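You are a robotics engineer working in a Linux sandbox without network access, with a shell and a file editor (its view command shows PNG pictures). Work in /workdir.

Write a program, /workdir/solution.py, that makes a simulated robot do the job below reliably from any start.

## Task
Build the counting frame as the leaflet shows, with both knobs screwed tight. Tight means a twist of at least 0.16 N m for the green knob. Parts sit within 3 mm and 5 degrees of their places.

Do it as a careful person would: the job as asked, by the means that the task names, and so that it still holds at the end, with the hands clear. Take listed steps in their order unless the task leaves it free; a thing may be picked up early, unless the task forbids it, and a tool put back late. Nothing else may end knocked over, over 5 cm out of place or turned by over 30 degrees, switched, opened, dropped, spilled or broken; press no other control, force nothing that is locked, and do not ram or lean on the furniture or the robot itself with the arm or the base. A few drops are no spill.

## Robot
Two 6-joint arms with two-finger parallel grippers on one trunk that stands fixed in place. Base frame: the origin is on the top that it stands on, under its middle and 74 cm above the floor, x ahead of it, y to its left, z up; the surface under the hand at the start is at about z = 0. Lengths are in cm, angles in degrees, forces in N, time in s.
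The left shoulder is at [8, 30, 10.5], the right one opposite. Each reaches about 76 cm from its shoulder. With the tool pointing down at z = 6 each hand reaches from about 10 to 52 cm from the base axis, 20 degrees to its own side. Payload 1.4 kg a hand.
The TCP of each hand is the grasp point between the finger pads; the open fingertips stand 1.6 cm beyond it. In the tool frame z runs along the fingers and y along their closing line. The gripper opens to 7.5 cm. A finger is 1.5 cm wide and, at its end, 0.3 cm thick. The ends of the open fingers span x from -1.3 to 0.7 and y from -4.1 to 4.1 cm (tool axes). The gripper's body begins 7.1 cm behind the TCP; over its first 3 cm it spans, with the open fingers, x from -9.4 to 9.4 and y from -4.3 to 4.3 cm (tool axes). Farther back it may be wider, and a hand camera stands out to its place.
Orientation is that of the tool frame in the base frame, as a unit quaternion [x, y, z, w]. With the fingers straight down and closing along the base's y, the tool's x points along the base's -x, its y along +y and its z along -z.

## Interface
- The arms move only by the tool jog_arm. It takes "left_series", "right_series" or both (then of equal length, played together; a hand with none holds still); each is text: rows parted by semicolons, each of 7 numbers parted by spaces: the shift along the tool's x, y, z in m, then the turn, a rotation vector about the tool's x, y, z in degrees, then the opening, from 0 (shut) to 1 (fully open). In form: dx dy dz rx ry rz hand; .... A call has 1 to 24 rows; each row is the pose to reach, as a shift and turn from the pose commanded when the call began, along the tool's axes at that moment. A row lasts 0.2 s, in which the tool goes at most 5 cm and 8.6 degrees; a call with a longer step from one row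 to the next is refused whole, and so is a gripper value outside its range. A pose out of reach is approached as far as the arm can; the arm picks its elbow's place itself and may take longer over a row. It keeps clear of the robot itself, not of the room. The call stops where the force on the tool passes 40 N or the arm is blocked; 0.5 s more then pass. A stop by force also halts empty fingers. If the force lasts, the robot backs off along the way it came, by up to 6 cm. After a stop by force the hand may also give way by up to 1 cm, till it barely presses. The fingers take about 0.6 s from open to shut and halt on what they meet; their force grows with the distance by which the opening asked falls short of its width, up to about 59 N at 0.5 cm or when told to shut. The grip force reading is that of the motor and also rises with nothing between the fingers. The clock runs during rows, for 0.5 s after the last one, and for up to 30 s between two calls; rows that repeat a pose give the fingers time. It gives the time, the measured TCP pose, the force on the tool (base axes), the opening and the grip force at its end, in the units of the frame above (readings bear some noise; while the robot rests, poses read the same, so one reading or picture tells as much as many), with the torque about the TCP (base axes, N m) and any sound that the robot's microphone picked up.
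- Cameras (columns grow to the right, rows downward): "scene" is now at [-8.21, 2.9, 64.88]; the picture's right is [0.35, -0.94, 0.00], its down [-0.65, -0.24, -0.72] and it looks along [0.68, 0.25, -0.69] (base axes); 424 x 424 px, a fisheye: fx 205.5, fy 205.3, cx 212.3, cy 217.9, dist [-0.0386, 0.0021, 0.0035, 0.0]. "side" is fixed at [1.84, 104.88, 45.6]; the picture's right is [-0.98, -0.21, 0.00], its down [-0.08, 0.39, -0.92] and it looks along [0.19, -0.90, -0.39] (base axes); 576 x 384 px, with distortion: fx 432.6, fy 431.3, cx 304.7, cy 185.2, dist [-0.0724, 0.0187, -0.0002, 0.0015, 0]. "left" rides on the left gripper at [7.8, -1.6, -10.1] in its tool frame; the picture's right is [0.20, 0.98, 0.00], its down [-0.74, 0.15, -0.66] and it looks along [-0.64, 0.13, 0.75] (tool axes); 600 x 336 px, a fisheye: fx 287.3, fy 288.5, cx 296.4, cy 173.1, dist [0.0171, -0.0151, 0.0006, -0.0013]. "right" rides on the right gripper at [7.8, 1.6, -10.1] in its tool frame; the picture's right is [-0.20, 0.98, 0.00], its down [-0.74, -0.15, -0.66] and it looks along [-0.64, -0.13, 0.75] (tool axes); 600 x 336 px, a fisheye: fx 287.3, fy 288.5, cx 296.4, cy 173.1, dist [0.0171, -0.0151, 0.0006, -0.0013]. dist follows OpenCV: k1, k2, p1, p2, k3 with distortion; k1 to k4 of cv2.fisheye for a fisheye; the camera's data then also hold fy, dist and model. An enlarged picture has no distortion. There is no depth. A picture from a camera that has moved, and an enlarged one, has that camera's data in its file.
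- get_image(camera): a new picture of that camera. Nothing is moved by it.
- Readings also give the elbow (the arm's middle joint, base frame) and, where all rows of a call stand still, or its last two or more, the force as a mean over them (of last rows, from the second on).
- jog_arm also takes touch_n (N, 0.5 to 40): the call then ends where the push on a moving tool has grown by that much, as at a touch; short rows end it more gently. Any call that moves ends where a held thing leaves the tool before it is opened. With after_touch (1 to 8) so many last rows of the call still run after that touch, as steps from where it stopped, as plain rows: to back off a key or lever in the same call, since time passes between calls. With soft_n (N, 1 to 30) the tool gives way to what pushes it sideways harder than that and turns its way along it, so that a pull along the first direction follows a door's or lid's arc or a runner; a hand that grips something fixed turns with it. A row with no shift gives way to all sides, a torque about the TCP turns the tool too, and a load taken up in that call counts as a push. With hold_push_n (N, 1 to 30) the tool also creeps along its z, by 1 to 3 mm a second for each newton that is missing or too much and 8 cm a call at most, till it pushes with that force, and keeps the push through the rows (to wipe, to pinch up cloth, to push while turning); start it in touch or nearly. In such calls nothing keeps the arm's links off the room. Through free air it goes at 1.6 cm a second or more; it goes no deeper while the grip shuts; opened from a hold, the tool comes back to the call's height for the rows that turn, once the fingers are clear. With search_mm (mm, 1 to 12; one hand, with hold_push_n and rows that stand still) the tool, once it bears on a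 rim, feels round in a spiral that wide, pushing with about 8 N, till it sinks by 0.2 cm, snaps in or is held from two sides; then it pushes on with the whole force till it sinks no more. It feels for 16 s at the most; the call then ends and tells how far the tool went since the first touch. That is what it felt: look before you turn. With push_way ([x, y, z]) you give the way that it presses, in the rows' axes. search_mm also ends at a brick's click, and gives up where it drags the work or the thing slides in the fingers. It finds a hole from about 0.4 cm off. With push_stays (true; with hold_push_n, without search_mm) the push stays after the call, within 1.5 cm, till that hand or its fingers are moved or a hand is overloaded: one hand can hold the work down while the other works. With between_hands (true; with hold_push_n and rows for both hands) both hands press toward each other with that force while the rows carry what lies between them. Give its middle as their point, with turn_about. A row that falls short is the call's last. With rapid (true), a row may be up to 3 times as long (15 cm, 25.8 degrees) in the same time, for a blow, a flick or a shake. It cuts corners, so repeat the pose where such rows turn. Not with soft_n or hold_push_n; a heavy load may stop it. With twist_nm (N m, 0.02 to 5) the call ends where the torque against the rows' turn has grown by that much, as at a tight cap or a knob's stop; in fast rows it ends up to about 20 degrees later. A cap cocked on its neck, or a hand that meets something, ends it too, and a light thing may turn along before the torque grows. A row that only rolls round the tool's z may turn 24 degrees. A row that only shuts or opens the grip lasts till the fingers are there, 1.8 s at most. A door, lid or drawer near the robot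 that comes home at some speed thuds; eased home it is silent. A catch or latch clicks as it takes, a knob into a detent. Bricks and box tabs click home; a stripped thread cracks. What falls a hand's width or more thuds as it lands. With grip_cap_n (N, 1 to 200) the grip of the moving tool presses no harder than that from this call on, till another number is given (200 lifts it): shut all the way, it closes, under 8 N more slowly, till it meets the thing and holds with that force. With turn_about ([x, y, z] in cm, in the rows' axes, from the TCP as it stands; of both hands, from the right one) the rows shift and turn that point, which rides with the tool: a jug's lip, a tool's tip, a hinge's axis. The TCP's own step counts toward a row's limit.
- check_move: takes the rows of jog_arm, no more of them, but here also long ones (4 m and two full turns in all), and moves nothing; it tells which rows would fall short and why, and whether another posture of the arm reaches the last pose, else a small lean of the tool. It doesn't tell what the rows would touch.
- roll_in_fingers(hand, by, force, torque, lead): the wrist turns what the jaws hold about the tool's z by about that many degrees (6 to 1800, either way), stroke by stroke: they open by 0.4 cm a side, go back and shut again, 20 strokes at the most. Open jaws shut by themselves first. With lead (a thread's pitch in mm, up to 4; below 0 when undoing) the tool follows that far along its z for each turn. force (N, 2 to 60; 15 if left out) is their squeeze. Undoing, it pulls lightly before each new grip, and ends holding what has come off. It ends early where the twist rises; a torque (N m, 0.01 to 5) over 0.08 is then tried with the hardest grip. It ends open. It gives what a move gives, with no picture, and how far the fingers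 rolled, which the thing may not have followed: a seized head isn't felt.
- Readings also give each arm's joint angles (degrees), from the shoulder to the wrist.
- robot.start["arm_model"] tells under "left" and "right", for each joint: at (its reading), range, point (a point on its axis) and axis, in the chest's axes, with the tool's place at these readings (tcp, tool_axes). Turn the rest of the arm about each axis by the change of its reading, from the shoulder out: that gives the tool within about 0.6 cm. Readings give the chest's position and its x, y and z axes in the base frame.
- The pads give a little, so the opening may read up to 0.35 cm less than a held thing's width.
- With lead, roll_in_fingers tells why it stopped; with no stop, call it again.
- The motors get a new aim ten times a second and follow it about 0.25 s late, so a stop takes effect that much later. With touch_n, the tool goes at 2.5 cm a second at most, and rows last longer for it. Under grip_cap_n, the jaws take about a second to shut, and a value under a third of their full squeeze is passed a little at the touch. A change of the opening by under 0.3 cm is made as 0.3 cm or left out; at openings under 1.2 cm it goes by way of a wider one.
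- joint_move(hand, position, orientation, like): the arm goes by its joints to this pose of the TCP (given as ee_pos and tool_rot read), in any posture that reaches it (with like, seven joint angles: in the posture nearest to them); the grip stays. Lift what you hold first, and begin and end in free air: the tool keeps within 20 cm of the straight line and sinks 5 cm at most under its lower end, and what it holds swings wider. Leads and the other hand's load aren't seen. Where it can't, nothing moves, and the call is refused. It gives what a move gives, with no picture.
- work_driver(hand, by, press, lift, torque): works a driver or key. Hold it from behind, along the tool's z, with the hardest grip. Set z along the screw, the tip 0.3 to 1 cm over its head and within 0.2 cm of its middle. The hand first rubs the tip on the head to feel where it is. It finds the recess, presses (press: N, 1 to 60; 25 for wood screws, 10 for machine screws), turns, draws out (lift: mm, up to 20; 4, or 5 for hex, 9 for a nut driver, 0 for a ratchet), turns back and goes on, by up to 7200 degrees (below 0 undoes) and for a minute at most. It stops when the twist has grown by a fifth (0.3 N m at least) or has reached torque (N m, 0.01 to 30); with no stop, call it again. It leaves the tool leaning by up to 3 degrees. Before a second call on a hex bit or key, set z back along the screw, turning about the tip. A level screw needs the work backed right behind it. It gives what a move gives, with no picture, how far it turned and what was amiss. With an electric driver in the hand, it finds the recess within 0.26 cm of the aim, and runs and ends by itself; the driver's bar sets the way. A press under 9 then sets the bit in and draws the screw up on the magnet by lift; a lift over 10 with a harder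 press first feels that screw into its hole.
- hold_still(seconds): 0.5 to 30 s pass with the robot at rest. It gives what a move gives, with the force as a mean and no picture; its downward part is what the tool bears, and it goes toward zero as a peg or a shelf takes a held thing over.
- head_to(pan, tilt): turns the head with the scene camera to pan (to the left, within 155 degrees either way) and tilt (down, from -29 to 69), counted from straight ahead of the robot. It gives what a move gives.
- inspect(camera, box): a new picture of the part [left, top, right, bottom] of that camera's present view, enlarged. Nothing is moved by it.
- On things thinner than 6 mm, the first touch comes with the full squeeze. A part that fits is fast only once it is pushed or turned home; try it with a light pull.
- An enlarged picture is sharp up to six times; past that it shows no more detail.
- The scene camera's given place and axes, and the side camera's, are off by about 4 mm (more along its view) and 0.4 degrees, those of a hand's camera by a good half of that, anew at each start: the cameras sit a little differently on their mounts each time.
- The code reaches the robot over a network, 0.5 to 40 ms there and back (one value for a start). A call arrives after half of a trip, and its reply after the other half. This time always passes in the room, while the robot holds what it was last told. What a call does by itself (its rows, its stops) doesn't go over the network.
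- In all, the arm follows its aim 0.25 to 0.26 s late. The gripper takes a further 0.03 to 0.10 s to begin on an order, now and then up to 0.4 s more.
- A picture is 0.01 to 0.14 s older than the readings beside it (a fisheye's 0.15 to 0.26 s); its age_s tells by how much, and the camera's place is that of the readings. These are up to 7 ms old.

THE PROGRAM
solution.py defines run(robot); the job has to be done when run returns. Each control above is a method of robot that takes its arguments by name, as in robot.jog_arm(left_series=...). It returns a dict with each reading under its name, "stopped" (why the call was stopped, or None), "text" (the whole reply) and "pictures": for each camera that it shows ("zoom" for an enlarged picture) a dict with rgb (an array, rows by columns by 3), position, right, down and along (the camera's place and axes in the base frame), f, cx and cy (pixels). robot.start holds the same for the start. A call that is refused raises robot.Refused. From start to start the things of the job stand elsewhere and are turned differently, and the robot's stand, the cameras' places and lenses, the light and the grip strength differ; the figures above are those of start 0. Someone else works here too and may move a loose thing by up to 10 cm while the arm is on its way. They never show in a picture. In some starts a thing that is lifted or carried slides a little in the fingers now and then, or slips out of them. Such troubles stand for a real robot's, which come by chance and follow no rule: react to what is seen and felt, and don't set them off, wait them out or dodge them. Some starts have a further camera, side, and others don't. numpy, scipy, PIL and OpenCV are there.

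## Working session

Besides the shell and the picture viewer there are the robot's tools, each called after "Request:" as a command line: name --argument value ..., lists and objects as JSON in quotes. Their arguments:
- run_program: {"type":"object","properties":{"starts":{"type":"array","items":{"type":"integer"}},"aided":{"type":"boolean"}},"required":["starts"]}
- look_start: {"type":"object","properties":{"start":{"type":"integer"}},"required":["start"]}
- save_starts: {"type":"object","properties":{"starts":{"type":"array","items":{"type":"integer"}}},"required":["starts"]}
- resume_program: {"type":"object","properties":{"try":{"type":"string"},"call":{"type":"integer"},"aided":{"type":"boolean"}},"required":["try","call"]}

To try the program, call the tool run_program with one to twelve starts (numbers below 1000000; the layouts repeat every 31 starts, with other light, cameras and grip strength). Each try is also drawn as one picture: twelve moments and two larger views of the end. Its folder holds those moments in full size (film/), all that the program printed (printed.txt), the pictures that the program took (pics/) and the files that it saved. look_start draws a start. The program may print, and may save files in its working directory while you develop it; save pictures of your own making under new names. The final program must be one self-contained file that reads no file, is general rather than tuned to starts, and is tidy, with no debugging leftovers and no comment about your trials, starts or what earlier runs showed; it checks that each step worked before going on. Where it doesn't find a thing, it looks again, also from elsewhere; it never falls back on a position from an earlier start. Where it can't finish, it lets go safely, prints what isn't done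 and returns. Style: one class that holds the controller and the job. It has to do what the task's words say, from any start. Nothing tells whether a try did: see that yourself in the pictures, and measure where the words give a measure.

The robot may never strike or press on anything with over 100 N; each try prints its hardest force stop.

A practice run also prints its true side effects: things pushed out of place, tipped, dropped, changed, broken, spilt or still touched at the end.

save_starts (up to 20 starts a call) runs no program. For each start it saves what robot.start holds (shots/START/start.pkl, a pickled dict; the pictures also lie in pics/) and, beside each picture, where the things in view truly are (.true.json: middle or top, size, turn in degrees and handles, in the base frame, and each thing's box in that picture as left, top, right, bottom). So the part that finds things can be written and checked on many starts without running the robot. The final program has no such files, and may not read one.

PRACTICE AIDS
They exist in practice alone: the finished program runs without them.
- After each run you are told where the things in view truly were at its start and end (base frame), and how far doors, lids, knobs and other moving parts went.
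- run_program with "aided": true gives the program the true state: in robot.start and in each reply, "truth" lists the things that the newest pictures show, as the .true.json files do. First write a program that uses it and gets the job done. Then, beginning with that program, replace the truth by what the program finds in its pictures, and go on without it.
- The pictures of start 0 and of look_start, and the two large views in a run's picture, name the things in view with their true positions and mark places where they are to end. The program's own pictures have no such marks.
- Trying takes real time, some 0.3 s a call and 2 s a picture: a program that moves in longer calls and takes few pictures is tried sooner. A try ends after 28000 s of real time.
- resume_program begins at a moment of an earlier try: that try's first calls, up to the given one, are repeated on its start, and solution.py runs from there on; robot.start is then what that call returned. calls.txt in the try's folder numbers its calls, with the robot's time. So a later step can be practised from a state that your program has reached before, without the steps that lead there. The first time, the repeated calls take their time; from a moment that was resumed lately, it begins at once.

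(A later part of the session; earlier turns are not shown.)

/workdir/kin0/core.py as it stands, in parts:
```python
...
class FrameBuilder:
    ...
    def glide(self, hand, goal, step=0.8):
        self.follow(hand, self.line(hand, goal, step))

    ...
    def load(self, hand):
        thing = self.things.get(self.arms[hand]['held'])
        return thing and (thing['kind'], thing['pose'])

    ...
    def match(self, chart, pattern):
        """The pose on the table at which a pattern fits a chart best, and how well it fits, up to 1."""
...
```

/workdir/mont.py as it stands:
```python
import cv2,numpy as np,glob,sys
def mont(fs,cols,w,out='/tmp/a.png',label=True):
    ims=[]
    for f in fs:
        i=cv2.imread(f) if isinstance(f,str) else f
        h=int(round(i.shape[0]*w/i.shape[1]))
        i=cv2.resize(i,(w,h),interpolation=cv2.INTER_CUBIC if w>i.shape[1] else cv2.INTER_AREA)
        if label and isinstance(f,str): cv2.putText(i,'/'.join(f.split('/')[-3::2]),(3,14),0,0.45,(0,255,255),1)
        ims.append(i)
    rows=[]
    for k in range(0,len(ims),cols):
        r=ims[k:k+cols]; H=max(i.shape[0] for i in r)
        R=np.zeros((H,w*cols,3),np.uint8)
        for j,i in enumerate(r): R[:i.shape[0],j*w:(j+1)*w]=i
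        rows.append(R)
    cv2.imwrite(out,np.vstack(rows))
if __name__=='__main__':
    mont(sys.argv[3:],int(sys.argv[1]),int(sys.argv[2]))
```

```bash
cd /workdir; cat > /tmp/q.py <<'E'
import pickle,sys,numpy as np
L=pickle.load(open(sys.argv[1]+'/log.pkl','rb')); a,b=int(sys.argv[2]),int(sys.argv[3]); h=sys.argv[4]; keys=sys.argv[5:]
for n,name,k,r in L:
    if a<=n<=b:
        tr=' '.join(f"{t['name'][:10]} {t['centre']} y{t['yaw']} t{t['tilt']}" for t in r.get('truth') or [] if any(q in t['name'] for q in keys))
        print(n,name[:4],r.get(h+'_ee_pos'),r.get(h+'_joint angles'),r.get(h+'_wrist_force'),r.get(h+'_gripper_width'),tr)
E
python3 /tmp/q.py runs/045_start136 604 643 right knob base | cut -c1-260; python3 mont.py 3 600 runs/045_start136/ov_0616_right1.jpg runs/045_start136/ov_0624_right1.jpg runs/045_start136/ov_0631_right1.jpg runs/045_start136/ov_0639_right1.jpg runs/045_start136/ov_0624_scene2.jpg runs/045_start136/ov_0639_scene2.jpg
```

```text
604 get_ None None None None counting f [20.5, 13.1, 9.3] y-43.0 t0 green knob [18.3, -2.7, 4.1] y-174.0 t1 green knob [17.5, -13.2, 1.2] y173.0 t0
605 jog_ [13.72, 18.49, 23.08] [74.0, 31.2, 0.0, 46.7, 66.6, 61.7, -30.8] [-2.6, -8.4, -6.8] 2.64 counting f [20.5, 13.1, 9.3] y-43.0 t0 green knob [14.1, 19.3, 21.5] y-105.0 t1 green knob [17.5, -13.2, 1.2] y173.0 t0
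606 jog_ [13.72, 18.61, 23.06] [74.0, 31.7, 0.0, 46.0, 66.8, 61.6, -31.0] [-3.6, -8.9, -6.1] 2.64 counting f [20.5, 13.1, 9.3] y-43.0 t0 green knob [14.1, 19.5, 21.5] y-105.0 t1 green knob [17.5, -13.2, 1.2] y173.0 t0
607 get_ None None None None counting f [20.5, 13.1, 9.3] y-43.0 t0 green knob [14.1, 19.5, 21.5] y-105.0 t1 green knob [17.5, -13.2, 1.2] y173.0 t0
608 insp None None None None counting f [20.5, 13.1, 9.3] y-43.0 t0 green knob [14.1, 19.5, 21.5] y-105.0 t1 green knob [17.5, -13.2, 1.2] y173.0 t0
609 jog_ [12.98, 18.75, 22.08] [74.7, 28.7, 0.0, 53.8, 60.8, 61.0, -30.3] [3.9, 10.0, 5.4] 2.64 counting f [20.5, 13.1, 9.3] y-43.0 t0 green knob [13.3, 19.6, 20.4] y-105.0 t0 green knob [17.5, -13.2, 1.2] y173.0 t0
610 jog_ [13.1, 18.73, 21.81] [74.5, 28.7, 0.0, 54.3, 60.7, 60.9, -30.2] [1.0, 1.4, 0.2] 2.64 counting f [20.5, 13.1, 9.3] y-43.0 t0 green knob [13.1, 19.6, 20.2] y-105.0 t0 green knob [17.5, -13.2, 1.2] y173.0 t0
611 jog_ [12.97, 18.86, 21.96] [74.6, 28.7, 0.0, 54.2, 60.3, 60.6, -30.1] [-2.6, -4.7, -4.8] 2.64 counting f [20.5, 13.1, 9.3] y-43.0 t0 green knob [13.1, 19.7, 20.4] y-104.0 t0 green knob [17.5, -13.2, 1.2] y173.0 t0
612 jog_ [12.99, 18.71, 21.99] [74.6, 28.7, 0.0, 54.1, 60.7, 60.8, -30.1] [1.0, 3.8, 1.8] 2.64 counting f [20.5, 13.1, 9.3] y-43.0 t0 green knob [13.1, 19.6, 20.3] y-105.0 t0 green knob [17.5, -13.2, 1.2] y173.0 t0
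613 jog_ [12.95, 18.74, 22.47] [74.6, 28.7, 0.0, 53.1, 61.2, 60.7, -30.0] [-2.2, -5.7, -4.1] 2.64 counting f [20.5, 13.1, 9.3] y-43.0 t0 green knob [13.0, 19.6, 20.9] y-105.0 t0 green knob [17.5, -13.2, 1.2] y173.0 t0
614 get_ None None None None counting f [20.5, 13.1, 9.3] y-43.0 t0 green knob [13.0, 19.6, 20.9] y-105.0 t0 green knob [17.5, -13.2, 1.2] y173.0 t0
615 insp None None None None counting f [20.5, 13.1, 9.3] y-43.0 t0 green knob [13.0, 19.6, 20.9] y-105.0 t0 green knob [17.5, -13.2, 1.2] y173.0 t0
616 insp None None None None counting f [20.5, 13.1, 9.3] y-43.0 t0 green knob [13.0, 19.6, 20.9] y-105.0 t0 green knob [17.5, -13.2, 1.2] y173.0 t0
617 jog_ [12.94, 18.78, 22.32] [74.5, 28.6, 0.0, 53.7, 60.7, 60.2, -30.0] [2.9, 8.8, 5.8] 2.64 counting f [20.5, 13.1, 9.3] y-43.0 t0 green knob [12.9, 19.7, 20.7] y-104.0 t1 green knob [17.5, -13.2, 1.2] y173.0 t0
618 jog_ [12.93, 18.75, 22.01] [74.5, 28.7, 0.0, 54.2, 60.6, 60.2, -29.9] [1.4, 3.7, 2.7] 2.64 counting f [20.5, 13.1, 9.3] y-43.0 t0 green knob [12.9, 19.6, 20.4] y-104.0 t1 green knob [17.5, -13.2, 1.2] y173.0 t0
619 jog_ [13.14, 18.9, 22.29] [74.3, 28.6, 0.0, 53.9, 60.2, 60.1, -30.1] [-2.0, -1.7, -2.6] 2.64 counting f [20.5, 13.1, 9.3] y-43.0 t0 green knob [13.1, 19.8, 20.7] y-105.0 t1 green knob [17.5, -13.2, 1.2] y173.0 t0
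620 jog_ [13.13, 18.81, 22.56] [74.3, 28.6, 0.0, 53.2, 60.9, 60.2, -30.1] [-1.3, -2.5, -0.8] 2.64 counting f [20.5, 13.1, 9.3] y-43.0 t0 green knob [13.2, 19.7, 21.0] y-105.0 t1 green knob [17.5, -13.2, 1.2] y173.0 t0
621 jog_ [13.16, 18.71, 21.81] [74.2, 28.6, 0.0, 54.7, 60.3, 60.1, -30.0] [-0.2, 2.9, 0.9] 2.64 counting f [20.5, 13.1, 9.3] y-43.0 t0 green knob [13.2, 19.6, 20.2] y-105.0 t1 green knob [17.5, -13.2, 1.2] y173.0 t0
622 get_ None None None None counting f [20.5, 13.1, 9.3] y-43.0 t0 green knob [13.2, 19.6, 20.2] y-105.0 t1 green knob [17.5, -13.2, 1.2] y173.0 t0
623 insp None None None None counting f [20.5, 13.1, 9.3] y-43.0 t0 green knob [13.2, 19.6, 20.2] y-105.0 t1 green knob [17.5, -13.2, 1.2] y173.0 t0
624 insp None None None None counting f [20.5, 13.1, 9.3] y-43.0 t0 green knob [13.2, 19.6, 20.2] y-105.0 t1 green knob [17.5, -13.2, 1.2] y173.0 t0
625 jog_ [13.16, 18.82, 22.52] [74.2, 28.6, 0.0, 53.3, 60.8, 60.1, -30.0] [1.1, 1.5, 3.1] 2.64 counting f [20.5, 13.1, 9.3] y-43.0 t0 green knob [13.2, 19.7, 21.0] y-105.0 t1 green knob [17.5, -13.2, 1.2] y173.0 t0
626 jog_ [13.23, 18.81, 22.02] [74.2, 28.6, 0.0, 54.3, 60.2, 60.2, -30.2] [0.7, 2.7, 2.2] 2.64 counting f [20.5, 13.1, 9.3] y-43.0 t0 green knob [13.3, 19.7, 20.5] y-105.0 t0 green knob [17.5, -13.2, 1.2] y173.0 t0
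627 jog_ [13.03, 18.42, 21.11] [74.3, 28.6, 0.0, 55.7, 60.5, 60.3, -30.1] [-1.9, -5.8, -6.7] 2.64 counting f [20.5, 12.8, 9.4] y-41.0 t1 green knob [13.2, 19.3, 19.5] y-105.0 t1 green knob [17.5, -13.2, 1.2] y173.0 t0
628 jog_ [13.17, 18.39, 21.29] [74.2, 29.0, 0.0, 54.6, 61.4, 60.4, -30.2] [-0.1, -1.2, -3.5] 2.64 counting f [20.5, 12.8, 9.5] y-42.0 t1 green knob [13.4, 19.2, 19.6] y-106.0 t1 green knob [17.5, -13.2, 1.2] y173.0 t0
629 get_ None None None None counting f [20.5, 12.8, 9.5] y-42.0 t1 green knob [13.4, 19.2, 19.6] y-106.0 t1 green knob [17.5, -13.2, 1.2] y173.0 t0
630 insp None None None None counting f [20.5, 12.8, 9.5] y-42.0 t1 green knob [13.4, 19.2, 19.6] y-106.0 t1 green knob [17.5, -13.2, 1.2] y173.0 t0
631 insp None None None None counting f [20.5, 12.8, 9.5] y-42.0 t1 green knob [13.4, 19.2, 19.6] y-106.0 t1 green knob [17.5, -13.2, 1.2] y173.0 t0
632 jog_ [13.08, 18.4, 21.41] [74.3, 28.9, 0.0, 54.5, 61.4, 60.4, -30.1] [1.5, 2.9, -3.9] 2.64 counting f [20.5, 12.8, 9.5] y-42.0 t1 green knob [13.4, 19.2, 19.6] y-106.0 t1 green knob [17.5, -13.2, 1.2] y173.0 t0
633 jog_ [13.06, 18.4, 21.17] [74.4, 29.0, 0.0, 54.8, 61.4, 60.6, -30.1] [0.7, -1.3, -4.7] 2.64 counting f [20.4, 12.8, 9.4] y-42.0 t1 green knob [13.2, 19.2, 19.5] y-106.0 t1 green knob [17.5, -13.2, 1.2] y173.0 t0
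634 jog_ [13.02, 18.4, 21.11] [74.5, 29.0, 0.0, 54.9, 61.4, 60.7, -30.2] [-1.6, -6.6, -7.9] 2.64 counting f [20.4, 12.8, 9.4] y-42.0 t0 green knob [13.1, 19.2, 19.4] y-106.0 t0 green knob [17.5, -13.2, 1.2] y173.0 t0
635 jog_ [13.05, 18.33, 21.23] [74.4, 29.1, 0.0, 54.5, 61.8, 60.8, -30.0] [-1.0, -2.5, -3.8] 2.64 counting f [20.4, 12.7, 9.4] y-41.0 t1 green knob [13.1, 19.1, 19.6] y-107.0 t1 green knob [17.5, -13.2, 1.2] y173.0 t0
636 jog_ [13.11, 18.28, 21.4] [74.3, 29.2, 0.0, 53.8, 62.4, 60.7, -30.1] [1.6, 3.6, 0.3] 2.64 counting f [20.5, 12.7, 9.5] y-42.0 t1 green knob [13.3, 19.1, 19.7] y-108.0 t1 green knob [17.5, -13.2, 1.2] y173.0 t0
637 get_ None None None None counting f [20.5, 12.7, 9.5] y-42.0 t1 green knob [13.3, 19.1, 19.7] y-108.0 t1 green knob [17.5, -13.2, 1.2] y173.0 t0
638 insp None None None None counting f [20.5, 12.7, 9.5] y-42.0 t1 green knob [13.3, 19.1, 19.7] y-108.0 t1 green knob [17.5, -13.2, 1.2] y173.0 t0
639 insp None None None None counting f [20.5, 12.7, 9.5] y-42.0 t1 green knob [13.3, 19.1, 19.7] y-108.0 t1 green knob [17.5, -13.2, 1.2] y173.0 t0
640 jog_ [13.04, 17.86, 22.97] [74.4, 36.8, 0.0, 36.0, 76.3, 61.1, -30.2] [-2.7, -8.0, -8.8] 2.64 counting f [19.9, 12.9, 10.4] y-40.0 t6 green knob [13.3, 18.7, 21.3] y-109.0 t6 green knob [17.5, -13.2, 1.2] y173.0 t0
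641 jog_ [45.77, -18.39, 30.05] [9.8, 18.8, 0.0, 46.5, 77.1, 70.2, -13.3] [7.7, 2.6, 9.1] 2.64 counting f [44.5, -15.4, 15.2] y-153.0 t45 green knob [46.5, -17.6, 29.1] y164.0 t37 green knob [17.5, -13.2, 1.2] y173.0 t0
642 jog_ [24.47, -56.39, 31.75] [-56.5, 2.3, 0.0, 59.3, 82.7, 87.6, 1.6] [2.5, -2.9, 5.1] 2.64 counting f [48.4, -25.1, 9.3] y128.0 t0 green knob [24.7, -56.7, 30.5] y77.0 t34 green knob [17.5, -13.2, 1.2] y173.0 t0
643 jog_ [19.88, -57.49, 32.03] [-64.4, -0.5, 0.0, 61.4, 83.2, 88.7, 3.6] [2.8, -3.4, 5.6] 2.64 counting f [48.4, -25.1, 9.3] y128.0 t0 green knob [20.0, -57.8, 30.8] y67.0 t34 green knob [17.5, -13.2, 1.2] y173.0 t0
```

View /tmp/a.png

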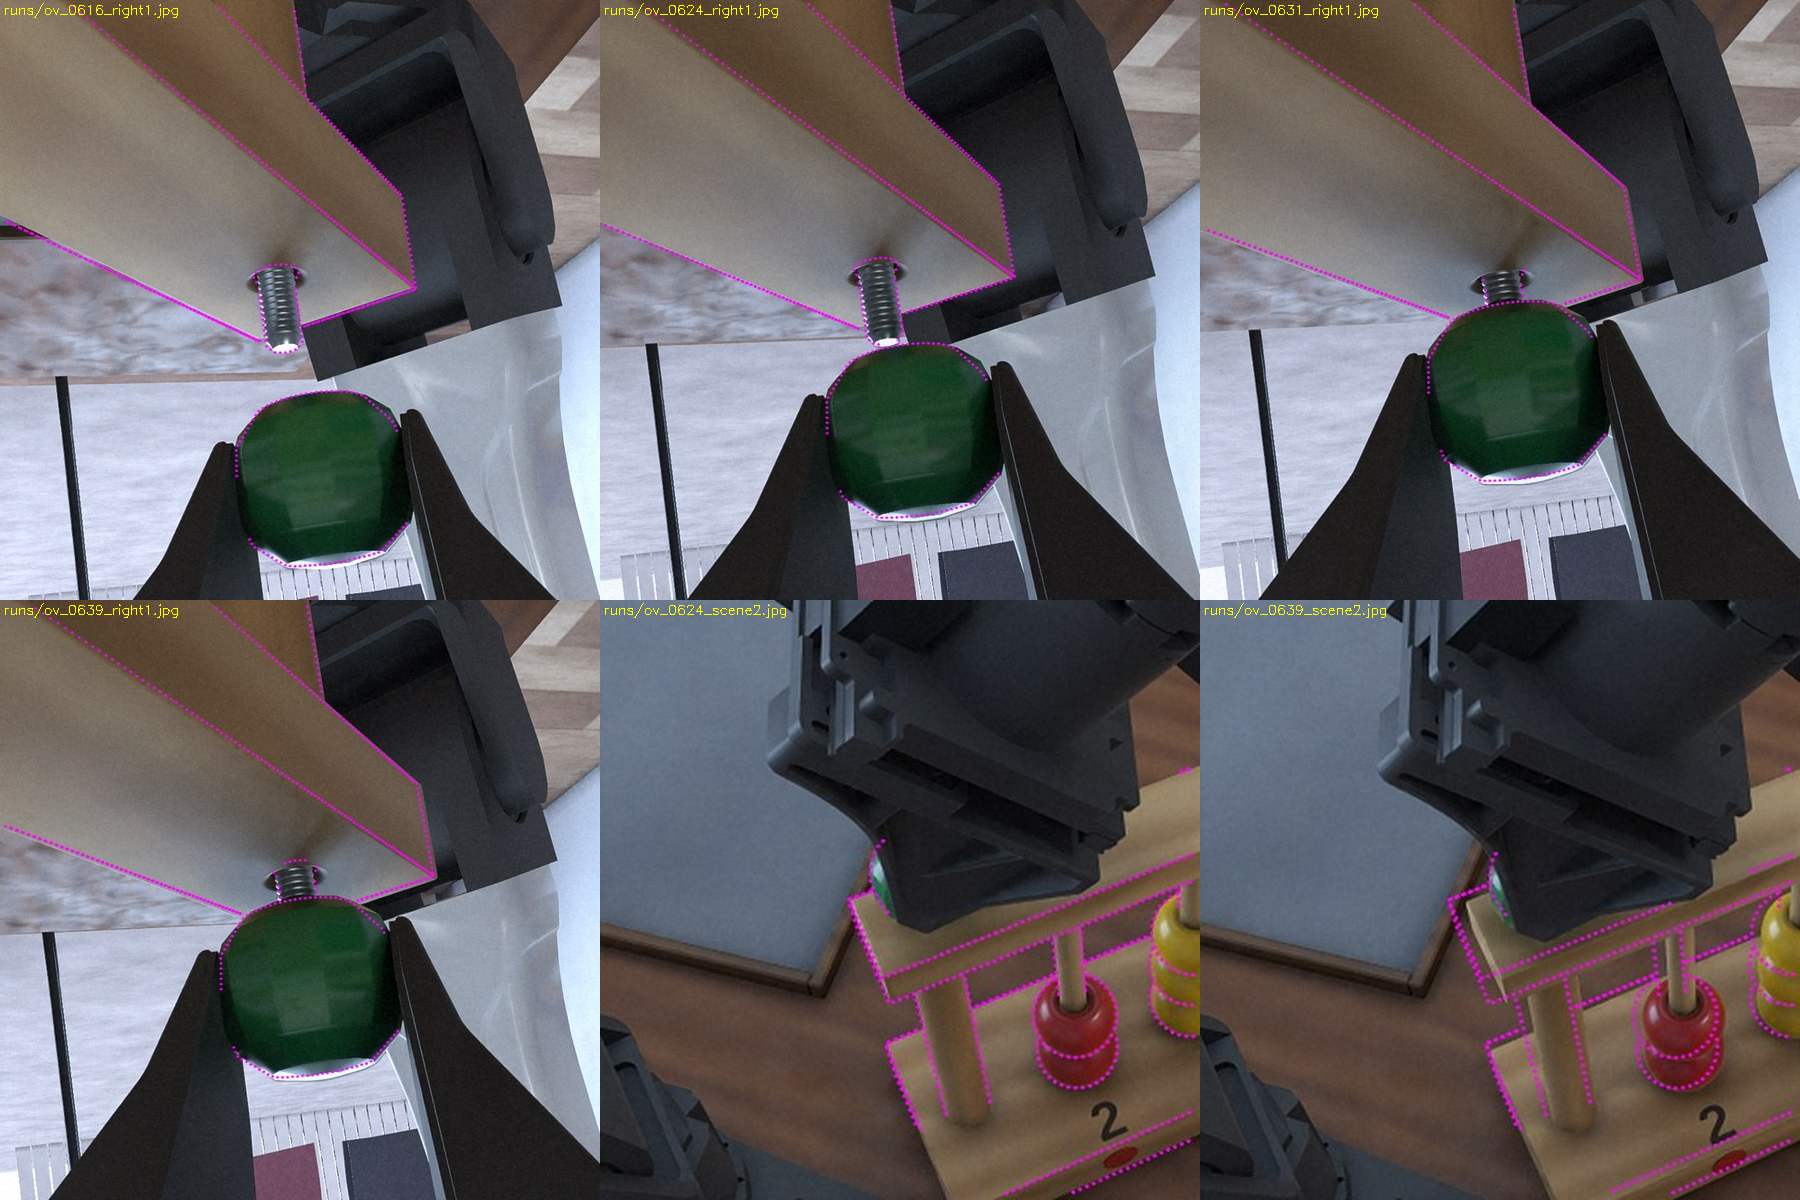

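```bash
cd /workdir; cat > t73.py <<'E'
import pickle,glob,re,numpy as np
rows=[]
for d in sorted(glob.glob('runs/04[0-35]_start*')):
    try: L={n:(name,k,r) for n,name,k,r in pickle.load(open(d+'/log.pkl','rb'))}
    except Exception: continue
    lines=open(d+'/log.txt').read().split('\n'); step=None; cur=[]
    for l in lines:
        if l.startswith('=='): step=l.split()[1].split('(')[0]; cur=[]
        if l.startswith('APPROACH'): hand=l.split()[1]
        if 'taken:' in l: cur=[]
        m=re.match(r'\s+\[(\d+)\] settle x(\d+)',l)
        if m: cur+=list(range(int(m[1])-int(m[2])+1,int(m[1])+1))
        if ' poised ' in l and cur:
            try:
                z=[L[n][2][hand+'_ee_pos'][2] for n in cur]; el=L[cur[-1]][2][hand+'_joint angles'][3]
                ztrue=float(l.split('true [')[1].split(']')[0].split(',')[2]); touch={'fit_rod':10.8,'thread_bead':18.0,'fit_rail':19.45,'start_knob':19.8}[step]
                rows.append((step,el,ztrue-touch,ztrue-touch+min(z)-z[-1],len(z)))
            except Exception as e: pass
            cur=[]
for step in ('fit_rod','thread_bead','fit_rail','start_knob'):
    a=np.array([r[1:] for r in rows if r[0]==step])
    for lo,hi in ((0,55),(55,65),(65,80),(80,100),(100,120),(120,180)):
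        b=a[(a[:,0]>=lo)&(a[:,0]<hi)]
        if len(b): print(step,lo,hi,len(b),'end',np.percentile(b[:,1],[0,10,50]).round(2),'min',np.percentile(b[:,2],[0,10,50]).round(2),'calls',b[:,3].mean().round(1))
E
python3 t73.py
```

```text
fit_rod 0 55 26 end [0.2  0.7  0.95] min [0.06 0.34 0.71] calls 6.7
fit_rod 55 65 16 end [0.8  0.85 1.05] min [0.16 0.47 0.66] calls 6.8
fit_rod 65 80 28 end [0.6 0.7 0.9] min [0.47 0.59 0.7 ] calls 6.0
fit_rod 80 100 42 end [0.6 0.8 0.9] min [0.51 0.62 0.77] calls 5.1
fit_rod 100 120 76 end [0.6 0.7 0.8] min [0.44 0.55 0.7 ] calls 3.8
fit_rod 120 180 1 end [0.6 0.6 0.6] min [0.46 0.46 0.46] calls 7.0
thread_bead 0 55 3 end [0.3 0.4 0.8] min [0.3  0.34 0.52] calls 5.3
thread_bead 55 65 17 end [0.4 0.5 0.8] min [0.26 0.39 0.64] calls 5.6
thread_bead 65 80 67 end [0.2 0.5 0.9] min [0.12 0.42 0.67] calls 5.4
thread_bead 80 100 135 end [0.4 0.7 0.9] min [-0.07  0.56  0.71] calls 4.3
thread_bead 100 120 192 end [0.5 0.6 0.8] min [0.33 0.54 0.7 ] calls 4.3
fit_rail 0 55 6 end [0.75 0.8  1.  ] min [0.11 0.2  0.33] calls 11.8
fit_rail 55 65 4 end [0.65 0.68 0.9 ] min [0.24 0.25 0.36] calls 7.2
fit_rail 65 80 10 end [0.25 0.43 0.45] min [0.14 0.25 0.39] calls 4.5
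fit_rail 80 100 19 end [0.55 0.55 0.65] min [0.29 0.35 0.48] calls 5.7
fit_rail 100 120 8 end [0.45 0.52 0.7 ] min [0.38 0.45 0.52] calls 7.5
start_knob 0 55 3 end [0.8  0.82 0.9 ] min [0.04 0.09 0.31] calls 8.7
start_knob 55 65 11 end [0.5 0.7 0.8] min [0.16 0.29 0.64] calls 5.8
start_knob 65 80 17 end [0.1  0.36 0.7 ] min [-0.05  0.23  0.6 ] calls 4.8
start_knob 80 100 40 end [0.5  0.69 0.8 ] min [0.01 0.48 0.61] calls 4.1
start_knob 100 120 20 end [0.5 0.6 0.7] min [0.41 0.5  0.66] calls 3.2
```

```bash
cd /workdir; n=$(grep -n "== shift_base" runs/045_start125/log.txt | head -1 | cut -d: -f1); sed -n "$((n-22)),+50p" runs/045_start125/log.txt | cut -c1-200; ls runs/045_start125 | grep -v "^ov_\|^ck_" | head; ls runs/045_start125/film
```

```text
  [42] travel right  [ 21.  -7.  85.  76.  73. -83.] 3.9
  [43] see right f287 base:0.25/51 [-0.06 -0.02  0.  ]
  [44] see right f287 
  [44] see right f287 base:0.27/51 [-0.   -0.01 -0.  ]
  [46] travel right  [-140.   14.   62.   82.   89.    0.] 3.7
SURVEY wanting []
     base: true [17.5, 23.6, 9.3] yaw -86.0 tilt 0 | est-true [ 0.17  0.28 -0.  ] lean 0.0
     rail: true [28.5, 23.9, 0.9] yaw 89.0 tilt 0 | est-true [ 0.13  0.26 -0.05] lean 0.0
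     rod 1: true [31.4, 0.6, 8.5] yaw -74.0 tilt 0 | est-true [ 0.09  0.31 -0.01] lean 0.5
     rod 2: true [32.7, -3.7, 8.5] yaw -74.0 tilt 0 | est-true [ 0.08  0.3  -0.  ] lean 0.4
     rod 3: true [33.9, -8.0, 8.5] yaw -74.0 tilt 0 | est-true [ 0.19  0.29 -0.02] lean 0.3
     red 1: true [30.5, 50.5, 1.8] yaw -85.0 tilt 0 | est-true [0.15 0.33 0.  ] lean 0.0
     yellow 1: true [23.6, 56.3, 1.8] yaw -85.0 tilt 0 | est-true [0.1  0.31 0.  ] lean 0.0
     yellow 2: true [29.9, 56.9, 1.8] yaw -85.0 tilt 0 | est-true [0.14 0.28 0.  ] lean 0.0
     yellow 3: true [37.5, 44.7, 1.8] yaw -85.0 tilt 0 | est-true [0.13 0.36 0.  ] lean 0.0
     blue 1: true [31.1, 44.1, 1.8] yaw -85.0 tilt 0 | est-true [0.16 0.35 0.  ] lean 0.0
     blue 2: true [24.2, 49.9, 1.8] yaw -85.0 tilt 0 | est-true [0.1  0.34 0.  ] lean 0.0
     blue 3: true [36.9, 51.1, 1.8] yaw -85.0 tilt 0 | est-true [0.11 0.3  0.  ] lean 0.0
     blue 4: true [36.3, 57.5, 1.8] yaw -85.0 tilt 0 | est-true [0.14 0.35 0.  ] lean 0.0
     knob 1: true [36.6, 9.9, 1.2] yaw -61.0 tilt 0 | est-true [0.17 0.24 0.  ] lean 0.0
     knob 2: true [52.2, -11.1, 1.2] yaw 126.0 tilt 0 | est-true [0.13 0.32 0.  ] lean 0.0
     red 2: true [24.7, 43.5, 1.8] yaw -85.0 tilt 0 | est-true [0.23 0.59 0.  ] lean 0.0
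== shift_base: call 46 t=117.8
APPROACH left base [17.99 14.55 13.2 ] tilt 26
  [48] travel left [-0.05 -0.04 -0.03] rot [ 0.1 -0.2  0.1] [ 53. -33. 118.  71.  92.   6.] 9.8
  [49] confirm left ('base',) 0.79/148 | 0.79/148 [0.08 0.   0.  ] 
  [50] glide [-0.05 -0.06 -0.2 ] rot [ 0.1  0.4 -0.3] F [-2.1, -1.2, 2.3]
  [51] confirm left ('base',) 0.75/178 | 0.74/178 [ 0.01 -0.02 -0.  ] 
  [52] glide [-0.14 -0.04 -0.07] rot [-0.   0.3 -0.5] F [-1.0, -2.2, 2.2]
  [52] at base: true [17.5, 23.6, 9.3] yaw -86.0 tilt 0 | est-true [ 0.26  0.27 -0.  ] lean 0.0
  [56] glide [ 0.08 -0.15  0.14] rot [-0.2 -0.8  0.2] F [-2.0, -4.3, 4.7]
  [58] glide [-0.11  0.03 -0.16] rot [ 0.3  0.4 -0.4] F [-1.2, -0.3, -3.4]
NOTE shift base left [ -2. -12.] -30  [17.5, 23.6, 9.3] yaw -86.0 tilt 0  >  [17.4, 13.9, 10.0] yaw -120.0 tilt 5 | est-true [ 0.15 -0.22 -0.7 ] lean 0.0
  [60] travel left  [-140.   15.   61.   82.   89.   -1.] 3.5
  [68] see scene f828 base:0.31/404 [1.08 0.6  0.  ]
  [68] see scene f473 
  [68] see scene f543 
  [68] see scene f543 
  [68] see scene f543 
  [68] see scene f485 
  [68] see scene f485 
  [68] see scene f485 
  [68] see scene f485 
  [68] see scene f485 
  [68] see scene f485 
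  [68] see scene f485 
  [68] see scene f485 
  [68] see scene f485 
  [68] see scene f543 
  [68] see scene f543 
  [68] see scene f206 base:0.38/140 [1.1  0.73 0.  ]
calls.txt
film
film.png
log.pkl
log.txt
pics
printed.txt
solution.py
00_0s.png
01_47s.png
02_75s.png
03_162s.png
04_195s.png
05_277s.png
06_327s.png
07_435s.png
08_538s.png
09_731s.png
10_824s.png
11_958s.png
```

```bash
cd /workdir; python3 /tmp/q.py runs/045_start125 52 60 left base | cut -c1-200; ls runs/045_start125/ov_00[4-7]* | head -30;  python3 mont.py 3 600 runs/045_start125/film/03_162s.png runs/045_start125/film/11_958s.png runs/045_start125/ov_0068_scene.jpg
```

```text
52 jog_ [18.08, 14.69, 12.94] [51.2, -29.9, 0.0, 126.1, 60.0, 90.4, 3.9] [-1.0, -2.2, 2.2] 4.0 counting f [17.5, 23.6, 9.3] y-86.0 t0
53 jog_ [18.16, 14.72, 12.9] [51.1, -29.9, 0.0, 126.2, 59.9, 90.5, 3.8] [-1.5, -1.9, 2.9] 1.73 counting f [17.5, 23.6, 9.3] y-86.0 t0
54 jog_ [12.96, 5.23, 13.05] [75.6, -15.1, 0.0, 116.8, 55.1, 91.8, -0.9] [1.0, 7.6, -0.7] 1.73 counting f [17.6, 13.1, 10.4] y-118.0 t6
55 jog_ [12.87, 5.16, 13.04] [76.1, -14.8, 0.0, 116.6, 55.3, 92.0, -1.2] [2.5, 7.8, -0.1] 1.73 counting f [17.6, 13.0, 10.5] y-119.0 t6
56 jog_ [13.67, 5.49, 13.13] [71.6, -16.7, 0.0, 118.2, 53.8, 87.4, -3.7] [-2.0, -4.3, 4.7] 1.73 counting f [18.2, 13.1, 10.2] y-120.0 t5
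57 jog_ [13.56, 5.53, 12.98] [71.2, -16.7, 0.0, 118.5, 53.8, 86.3, -4.3] [0.5, -4.0, 3.0] 3.74 counting f [17.4, 13.9, 10.0] y-120.0 t5
58 jog_ [13.13, 6.87, 15.53] [70.8, -18.8, 0.0, 114.0, 60.8, 85.7, -4.9] [-1.2, -0.3, -3.4] 3.74 counting f [17.4, 13.9, 10.0] y-120.0 t5
59 jog_ [29.47, 49.38, 23.62] [-40.1, 0.3, 0.0, 78.7, 77.8, 88.5, -1.7] [-1.8, -2.4, -5.4] 3.74 counting f [17.4, 13.9, 10.0] y-120.0 t5
60 jog_ [-21.49, 53.14, 23.87] [-140.2, 14.9, 0.0, 61.0, 82.3, 88.9, -1.1] [2.9, -1.3, -2.6] 3.74 counting f [17.4, 13.9, 10.0] y-120.0 t5
runs/045_start125/ov_0043_right.jpg
runs/045_start125/ov_0044_right.jpg
runs/045_start125/ov_0049_left.jpg
runs/045_start125/ov_0051_left.jpg
runs/045_start125/ov_0068_scene.jpg
runs/045_start125/ov_0071_left.jpg
runs/045_start125/ov_0073_left.jpg
runs/045_start125/ov_0073_scene.jpg
runs/045_start125/ov_0079_right.jpg
```

View /tmp/a.png

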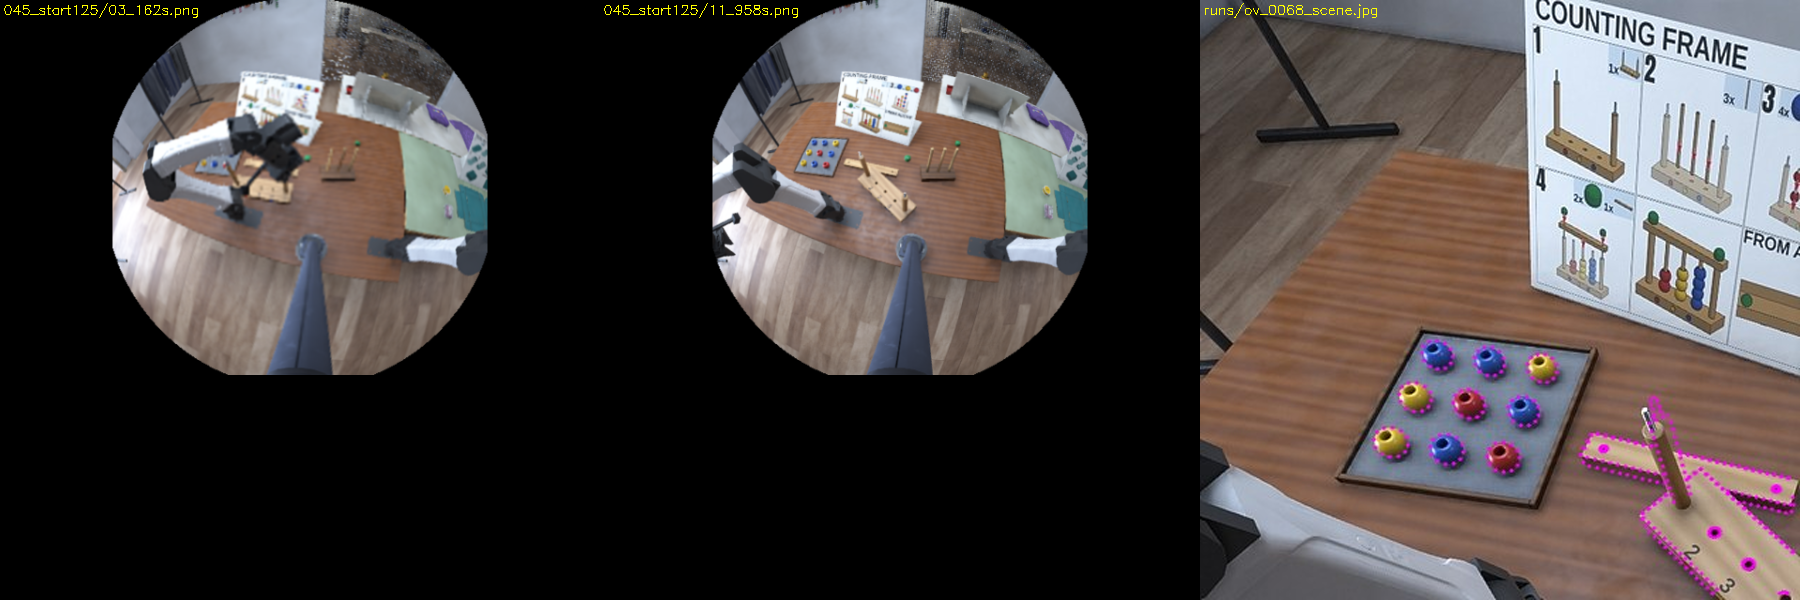

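```bash
cd /workdir; cat > t74.py <<'E'
import pickle,glob,re,numpy as np
for d in sorted(glob.glob('runs/0[34]*_start*')):
    try: txt=open(d+'/log.txt').read()
    except Exception: continue
    if 'NOTE shift' not in txt: continue
    L=pickle.load(open(d+'/log.pkl','rb'))
    for m in re.finditer(r'== shift_base: call (\d+).*?\[(\d+)\] glide[^\n]*\nNOTE shift ([^\n]*)',txt,re.S):
        a,b=int(m[1]),int(m[2]); hand=m[3].split()[1]
        t=[(q['tilt'],r.get(hand+'_wrist_force')) for n,_,_,r in L if a<=n<=b for q in r.get('truth') or [] if 'base' in q['name'] and r.get(hand+'_gripper_width',9)<3.5]
        print(d[5:],m[3].replace('tilt ','t')[:125],'|',[x[0] for x in t],max([round(np.hypot(*x[1][:2])) for x in t] or [0]))
E
python3 t74.py; cat t70.py | head -40; cat stub_force.py
```

```text
043_start128 base left [ 4. -2.] -15  [22.4, 23.7, 9.3] yaw -68.0 t0  >  [24.9, 24.8, 9.3] yaw -82.0 t0 | est-true [-0.38 -0.79 -0.  ] lea | [0, 5, 0] 8
043_start36 rail right [4. 4.] 0  [13.8, -10.0, 9.3] yaw -73.0 t0  >  [17.1, -5.9, 9.3] yaw -72.0 t0 | est-true [0.58 0.75 0.  ] lean 0.0 | [0, 1, 1] 4
043_start41 rail right [-4.  4.] 0  [20.2, -5.6, 9.3] yaw 62.0 t0  >  [16.3, -2.8, 9.3] yaw 61.0 t0 | est-true [-0.09  0.41  0.  ] lean 0 | [0, 2, 0] 5
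043_start63 base right [  0. -12.] 0  [17.5, 23.6, 9.3] yaw -86.0 t0  >  [17.7, 12.4, 9.3] yaw -85.0 t0 | est-true [ 0.25  0.37 -0.  ] le | [0, 1, 0] 7
043_start68 rail left [6. 2.] 0  [22.1, 16.9, 9.3] yaw 15.0 t0  >  [28.3, 19.5, 9.3] yaw 15.0 t0 | est-true [0.59 0.05 0.  ] lean 0.0 | [0, 1, 0] 6
043_start79 base right [6. 0.] 315  [10.0, -13.4, 9.3] yaw 180.0 t0  >  [16.5, -12.2, 9.3] yaw 134.0 t0 | est-true [-0.25 -0.48  0.  ] le | [0, 3, 3, 1] 6
043_start79 rail left [ 4. -4.] 0  [16.4, -12.3, 9.3] yaw 134.0 t0  >  [20.1, -15.5, 9.3] yaw 134.0 t0 | est-true [ 0.31 -0.25  0.  ] lea | [0, 2, 0] 9
043_start88 rail left [6. 0.] 0  [24.8, 11.2, 9.3] yaw 129.0 t0  >  [29.7, 11.8, 9.3] yaw 128.0 t0 | est-true [ 0.76 -0.45  0.  ] lean 0. | [0, 1, 1] 5
043_start90 base right [2. 0.] 15  [14.3, 13.8, 9.3] yaw 6.0 t0  >  [16.0, 11.5, 9.3] yaw 22.0 t0 | est-true [-0.58  0.21  0.  ] lean 0.0 | [0, 3, 0] 13
043_start90 rail right [4. 4.] 0  [15.0, 12.4, 9.3] yaw 28.0 t0  >  [18.4, 15.2, 9.3] yaw 29.0 t0 | est-true [0.48 0.73 0.  ] lean 0.0 | [0, 2, 0] 6
043_start97 base left [4. 0.] -15  [22.4, 23.7, 9.3] yaw -68.0 t0  >  [24.7, 24.9, 9.3] yaw -81.0 t0 | est-true [ 0.21 -0.01  0.  ] lean  | [0, 2, 0] 9
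043_start97 rail right [2. 4.] -15  [20.0, 25.6, 9.3] yaw -74.0 t0  >  [21.1, 28.4, 9.3] yaw -88.0 t0 | est-true [0.1  0.19 0.  ] lean 0. | [0, 2, 0] 12
043_start97 rail right [2. 2.] 0  [21.1, 28.4, 9.3] yaw -88.0 t0  >  [22.1, 29.1, 9.3] yaw -88.0 t0 | est-true [ 0.01 -0.12  0.  ] lean 0 | [0, 1, 0, 0] 13
045_start125 base left [ -2. -12.] -30  [17.5, 23.6, 9.3] yaw -86.0 t0  >  [17.4, 13.9, 10.0] yaw -120.0 t5 | est-true [ 0.15 -0.22 -0.7 ] | [0, 6, 6, 5] 8
045_start141 base left [2. 4.] -345  [10.0, -13.4, 9.3] yaw 180.0 t0  >  [11.8, -11.0, 9.3] yaw -166.0 t0 | est-true [0.15 0.05 0.  ] lean | [0, 2, 0] 9
045_start141 base left [0. 2.] 0  [11.8, -11.0, 9.3] yaw -166.0 t0  >  [11.8, -10.5, 9.3] yaw -167.0 t0 | est-true [-0.21 -0.04  0.  ] lea | [0, 2, 0] 10
from harness import *
import glob,re
seen={}
for d in sorted(glob.glob('runs/0[34][0-9]_start*'),reverse=True):
    n=int(d.split('start')[1])%31
    cks=sorted(glob.glob(d+'/ck_*.pkl'),key=lambda f:int(f.split('_')[-1][:-4]))
    if n in seen or not cks or int(cks[0].split('_')[-1][:-4])>80: continue
    seen[n]=cks[0]
for n in sorted(seen):
    dd=pickle.load(open(seen[n],'rb')); b=FrameBuilder.__new__(FrameBuilder); b.__dict__.update(dd); b.turned={-9.8:0,9.8:0}|b.turned; b.__dict__.setdefault('setbacks',0)
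    for a in b.arms.values(): a.setdefault('snags',[])
    if 'base' not in b.things: continue
    t0=time.time(); toil=b.toil(); w=b.where('base')
    r=[[round(float(np.linalg.norm((b.on_base(x,0)[:3,3]-b.arms[h]['points'][0])[:2])),1) for h in HANDS] for x in (-9.8,9.8)]
    p=b.better_place('base')
    print(n,seen[n].split('/')[1],w[:2,3].round(1),round(heading(w[:3,0])),'toil',round(toil,1),r,None if p is None else (p[1],p[0][-1][:2,3]-w[:2,3],round(heading(p[0][-1][:3,0])-heading(w[:3,0]))),round(time.time()-t0,1),flush=True)
import sys; sys.path.insert(0,'/workdir')
from harness import *
class F(T):
    forced=None; did=False
    def toil(s):
        if s.forced is not None and np.linalg.norm(s.where('base')[:2,3]-s.forced)<4.5: return 15
        return super().toil()
    def force(s):
        s.did=True; s.park('left'); s.park('right'); s.forced=s.where('base')[:2,3].copy()
        try: p=s.better_place('rail')
        finally: s.forced=None
        print('NOTE forced',s.pick(),p is not None)
        if p: s.shift_base('rail',*p); s.survey()
    def pick(s):
        c=[t for t in s.robot.start['truth'] if 'base' in t['name']]
        if not c or c[0]['centre'][1]>22: return 9
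        return int(c[0]['centre'][0]*10)%5
    def start_knob(s,*a):
        if s.pick()==4 and not s.did: s.force()
        super().start_knob(*a)
    def tighten(s,*a):
        if not s.did and (s.pick() in(0,1,2) or s.pick()==3 and s.tight): s.force()
        super().tighten(*a)
def run(robot): go(robot,dump=False,cls=F)
```

```bash
cd /workdir; n=$(grep -n "== fit_rail" runs/045_start142/log.txt | head -1 | cut -d: -f1); sed -n "$((n)),+16p" runs/045_start142/log.txt | cut -c1-220; grep -n "Setback\|rail: true" runs/045_start142/log.txt | cut -c1-170 | tail -n 22; grep -l "slipped out" runs/*/log.txt runs/*/printed.txt | cut -d/ -f2 | sort -u
```

```text
== fit_rail('rail', 0.0, 15.8) real 1063: call 470 t=762.2
APPROACH right rail [42.43  3.87  1.79] tilt 43
  [472] travel left  [-140.   15.   61.   77.   91.    4.] 3.7
  [475] travel right [-0.07  0.3   0.3 ] rot [ 0.5 -0.8  0.8] [ 32.  33.  83.  41.  53. -55.] 5.8
  [476] confirm right ('rail',) 0.50/132 | 0.48/132 [-0.  0. -0.] 
  [477] glide [-0.05 -0.01  0.04] rot [0.2 0.3 0.1] F [-0.9, -1.6, 1.3]
  [478] confirm right ('rail',) 0.56/186 | 0.56/185 [-0.  0. -0.] 
  [479] glide [0.06 0.11 0.28] rot [ 0.5 -0.1 -0. ] F [-7.1, -4.2, 0.4]
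  [480] nod short 0.15 F [-6.0, -4.2, 0.2] rail: true [42.2, 4.8, 0.9] yaw 93.0 tilt 0 | est-true [ 0.19 -0.13 -0.05] lean 0.0
  [480] at rail: true [42.2, 4.8, 0.9] yaw 93.0 tilt 0 | est-true [ 0.19 -0.13 -0.05] lean 0.0
  [481] see right f287 base:0.23/153 [-0.01 -0.    0.  ] rail:0.52/209 [-0.  0. -0.]
  [483] glide [-0.21 -0.11 -0.3 ] rot [-0.6  0.6 -0.3] F [-0.4, -0.3, -4.1]
  [484] confirm right ('rail',) 0.65/191 | 0.65/193 [ 0.05  0.08 -0.19] 
  [484] taken: width 3.16 grip [ 0.77 -0.02  1.9 ] rail: true [42.1, 4.7, 3.6] yaw 92.0 tilt 1 | est-true [ 0.28 -0.04 -0.04] lean 0.9
  [485] !! stopped in row 4 (right hand): the held thing left the tool; the commanded pose is now the measured one ['stopped in row 4 (right hand): the held thing left the tool; the commanded pose is now the measured one
Setback: the rail has slipped out of the right hand.
  [489] glide [ 0.19 -0.15  0.18] rot [-0.2 -0.2 -0. ] F [-0.5, 0.8, -3.1]
77:     rail: true [42.2, 4.8, 0.9] yaw 93.0 tilt 0 | est-true [ 0.39 -0.32 -0.05] lean 0.0
441:  [480] nod short 0.15 F [-6.0, -4.2, 0.2] rail: true [42.2, 4.8, 0.9] yaw 93.0 tilt 0 | est-true [ 0.19 -0.13 -0.05] lean 0.0
442:  [480] at rail: true [42.2, 4.8, 0.9] yaw 93.0 tilt 0 | est-true [ 0.19 -0.13 -0.05] lean 0.0
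446:  [484] taken: width 3.16 grip [ 0.77 -0.02  1.9 ] rail: true [42.1, 4.7, 3.6] yaw 92.0 tilt 1 | est-true [ 0.28 -0.04 -0.04] lean 0.9
448:Setback: the rail has slipped out of the right hand.
484:     rail: true [37.1, 4.8, 1.8] yaw 93.0 tilt 132 | est-true [ 0.17 -0.15 -0.95] lean 0.0
493:  [519] nod short 0.14 F [-3.8, 2.8, 1.1] rail: true [37.1, 4.8, 1.8] yaw 93.0 tilt 132 | est-true [ 0.13 -0.16 -0.95] lean 0.0
494:  [519] at rail: true [37.1, 4.8, 1.8] yaw 93.0 tilt 132 | est-true [ 0.13 -0.16 -0.95] lean 0.0
496:Setback: the left hand has not got hold of the rail.
526:     rail: true [37.5, 4.6, 1.6] yaw 92.0 tilt 90 | est-true [ 0.64 -0.2  -0.75] lean 0.0
539:  [545] nod short 0.20 F [-2.0, 1.3, 2.0] rail: true [37.5, 4.6, 1.6] yaw 92.0 tilt 90 | est-true [ 0.66 -0.23 -0.75] lean 0.0
540:  [545] at rail: true [37.5, 4.6, 1.6] yaw 92.0 tilt 90 | est-true [ 0.66 -0.23 -0.75] lean 0.0
542:Setback: the left hand has not got hold of the rail.
572:     rail: true [38.0, 4.6, 1.6] yaw 93.0 tilt 90 | est-true [ 0.63 -0.03 -0.75] lean 0.0
585:  [571] nod short 0.04 F [-5.7, 3.5, -1.1] rail: true [38.0, 4.6, 1.6] yaw 93.0 tilt 90 | est-true [ 0.66 -0.02 -0.75] lean 0.0
586:  [571] at rail: true [38.0, 4.6, 1.6] yaw 93.0 tilt 90 | est-true [ 0.66 -0.02 -0.75] lean 0.0
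588:Setback: the left hand has not got hold of the rail.
618:     rail: true [38.5, 4.7, 1.6] yaw 94.0 tilt 90 | est-true [ 0.8   0.24 -0.75] lean 0.0
626:Setback: the rail is not where it was.
656:     rail: true [38.5, 4.7, 1.6] yaw 94.0 tilt 90 | est-true [ 0.81  0.25 -0.75] lean 0.0
664:Setback: the rail is not where it was.
026_start0
041_start27
042_start78
043_start75
045_start142
```

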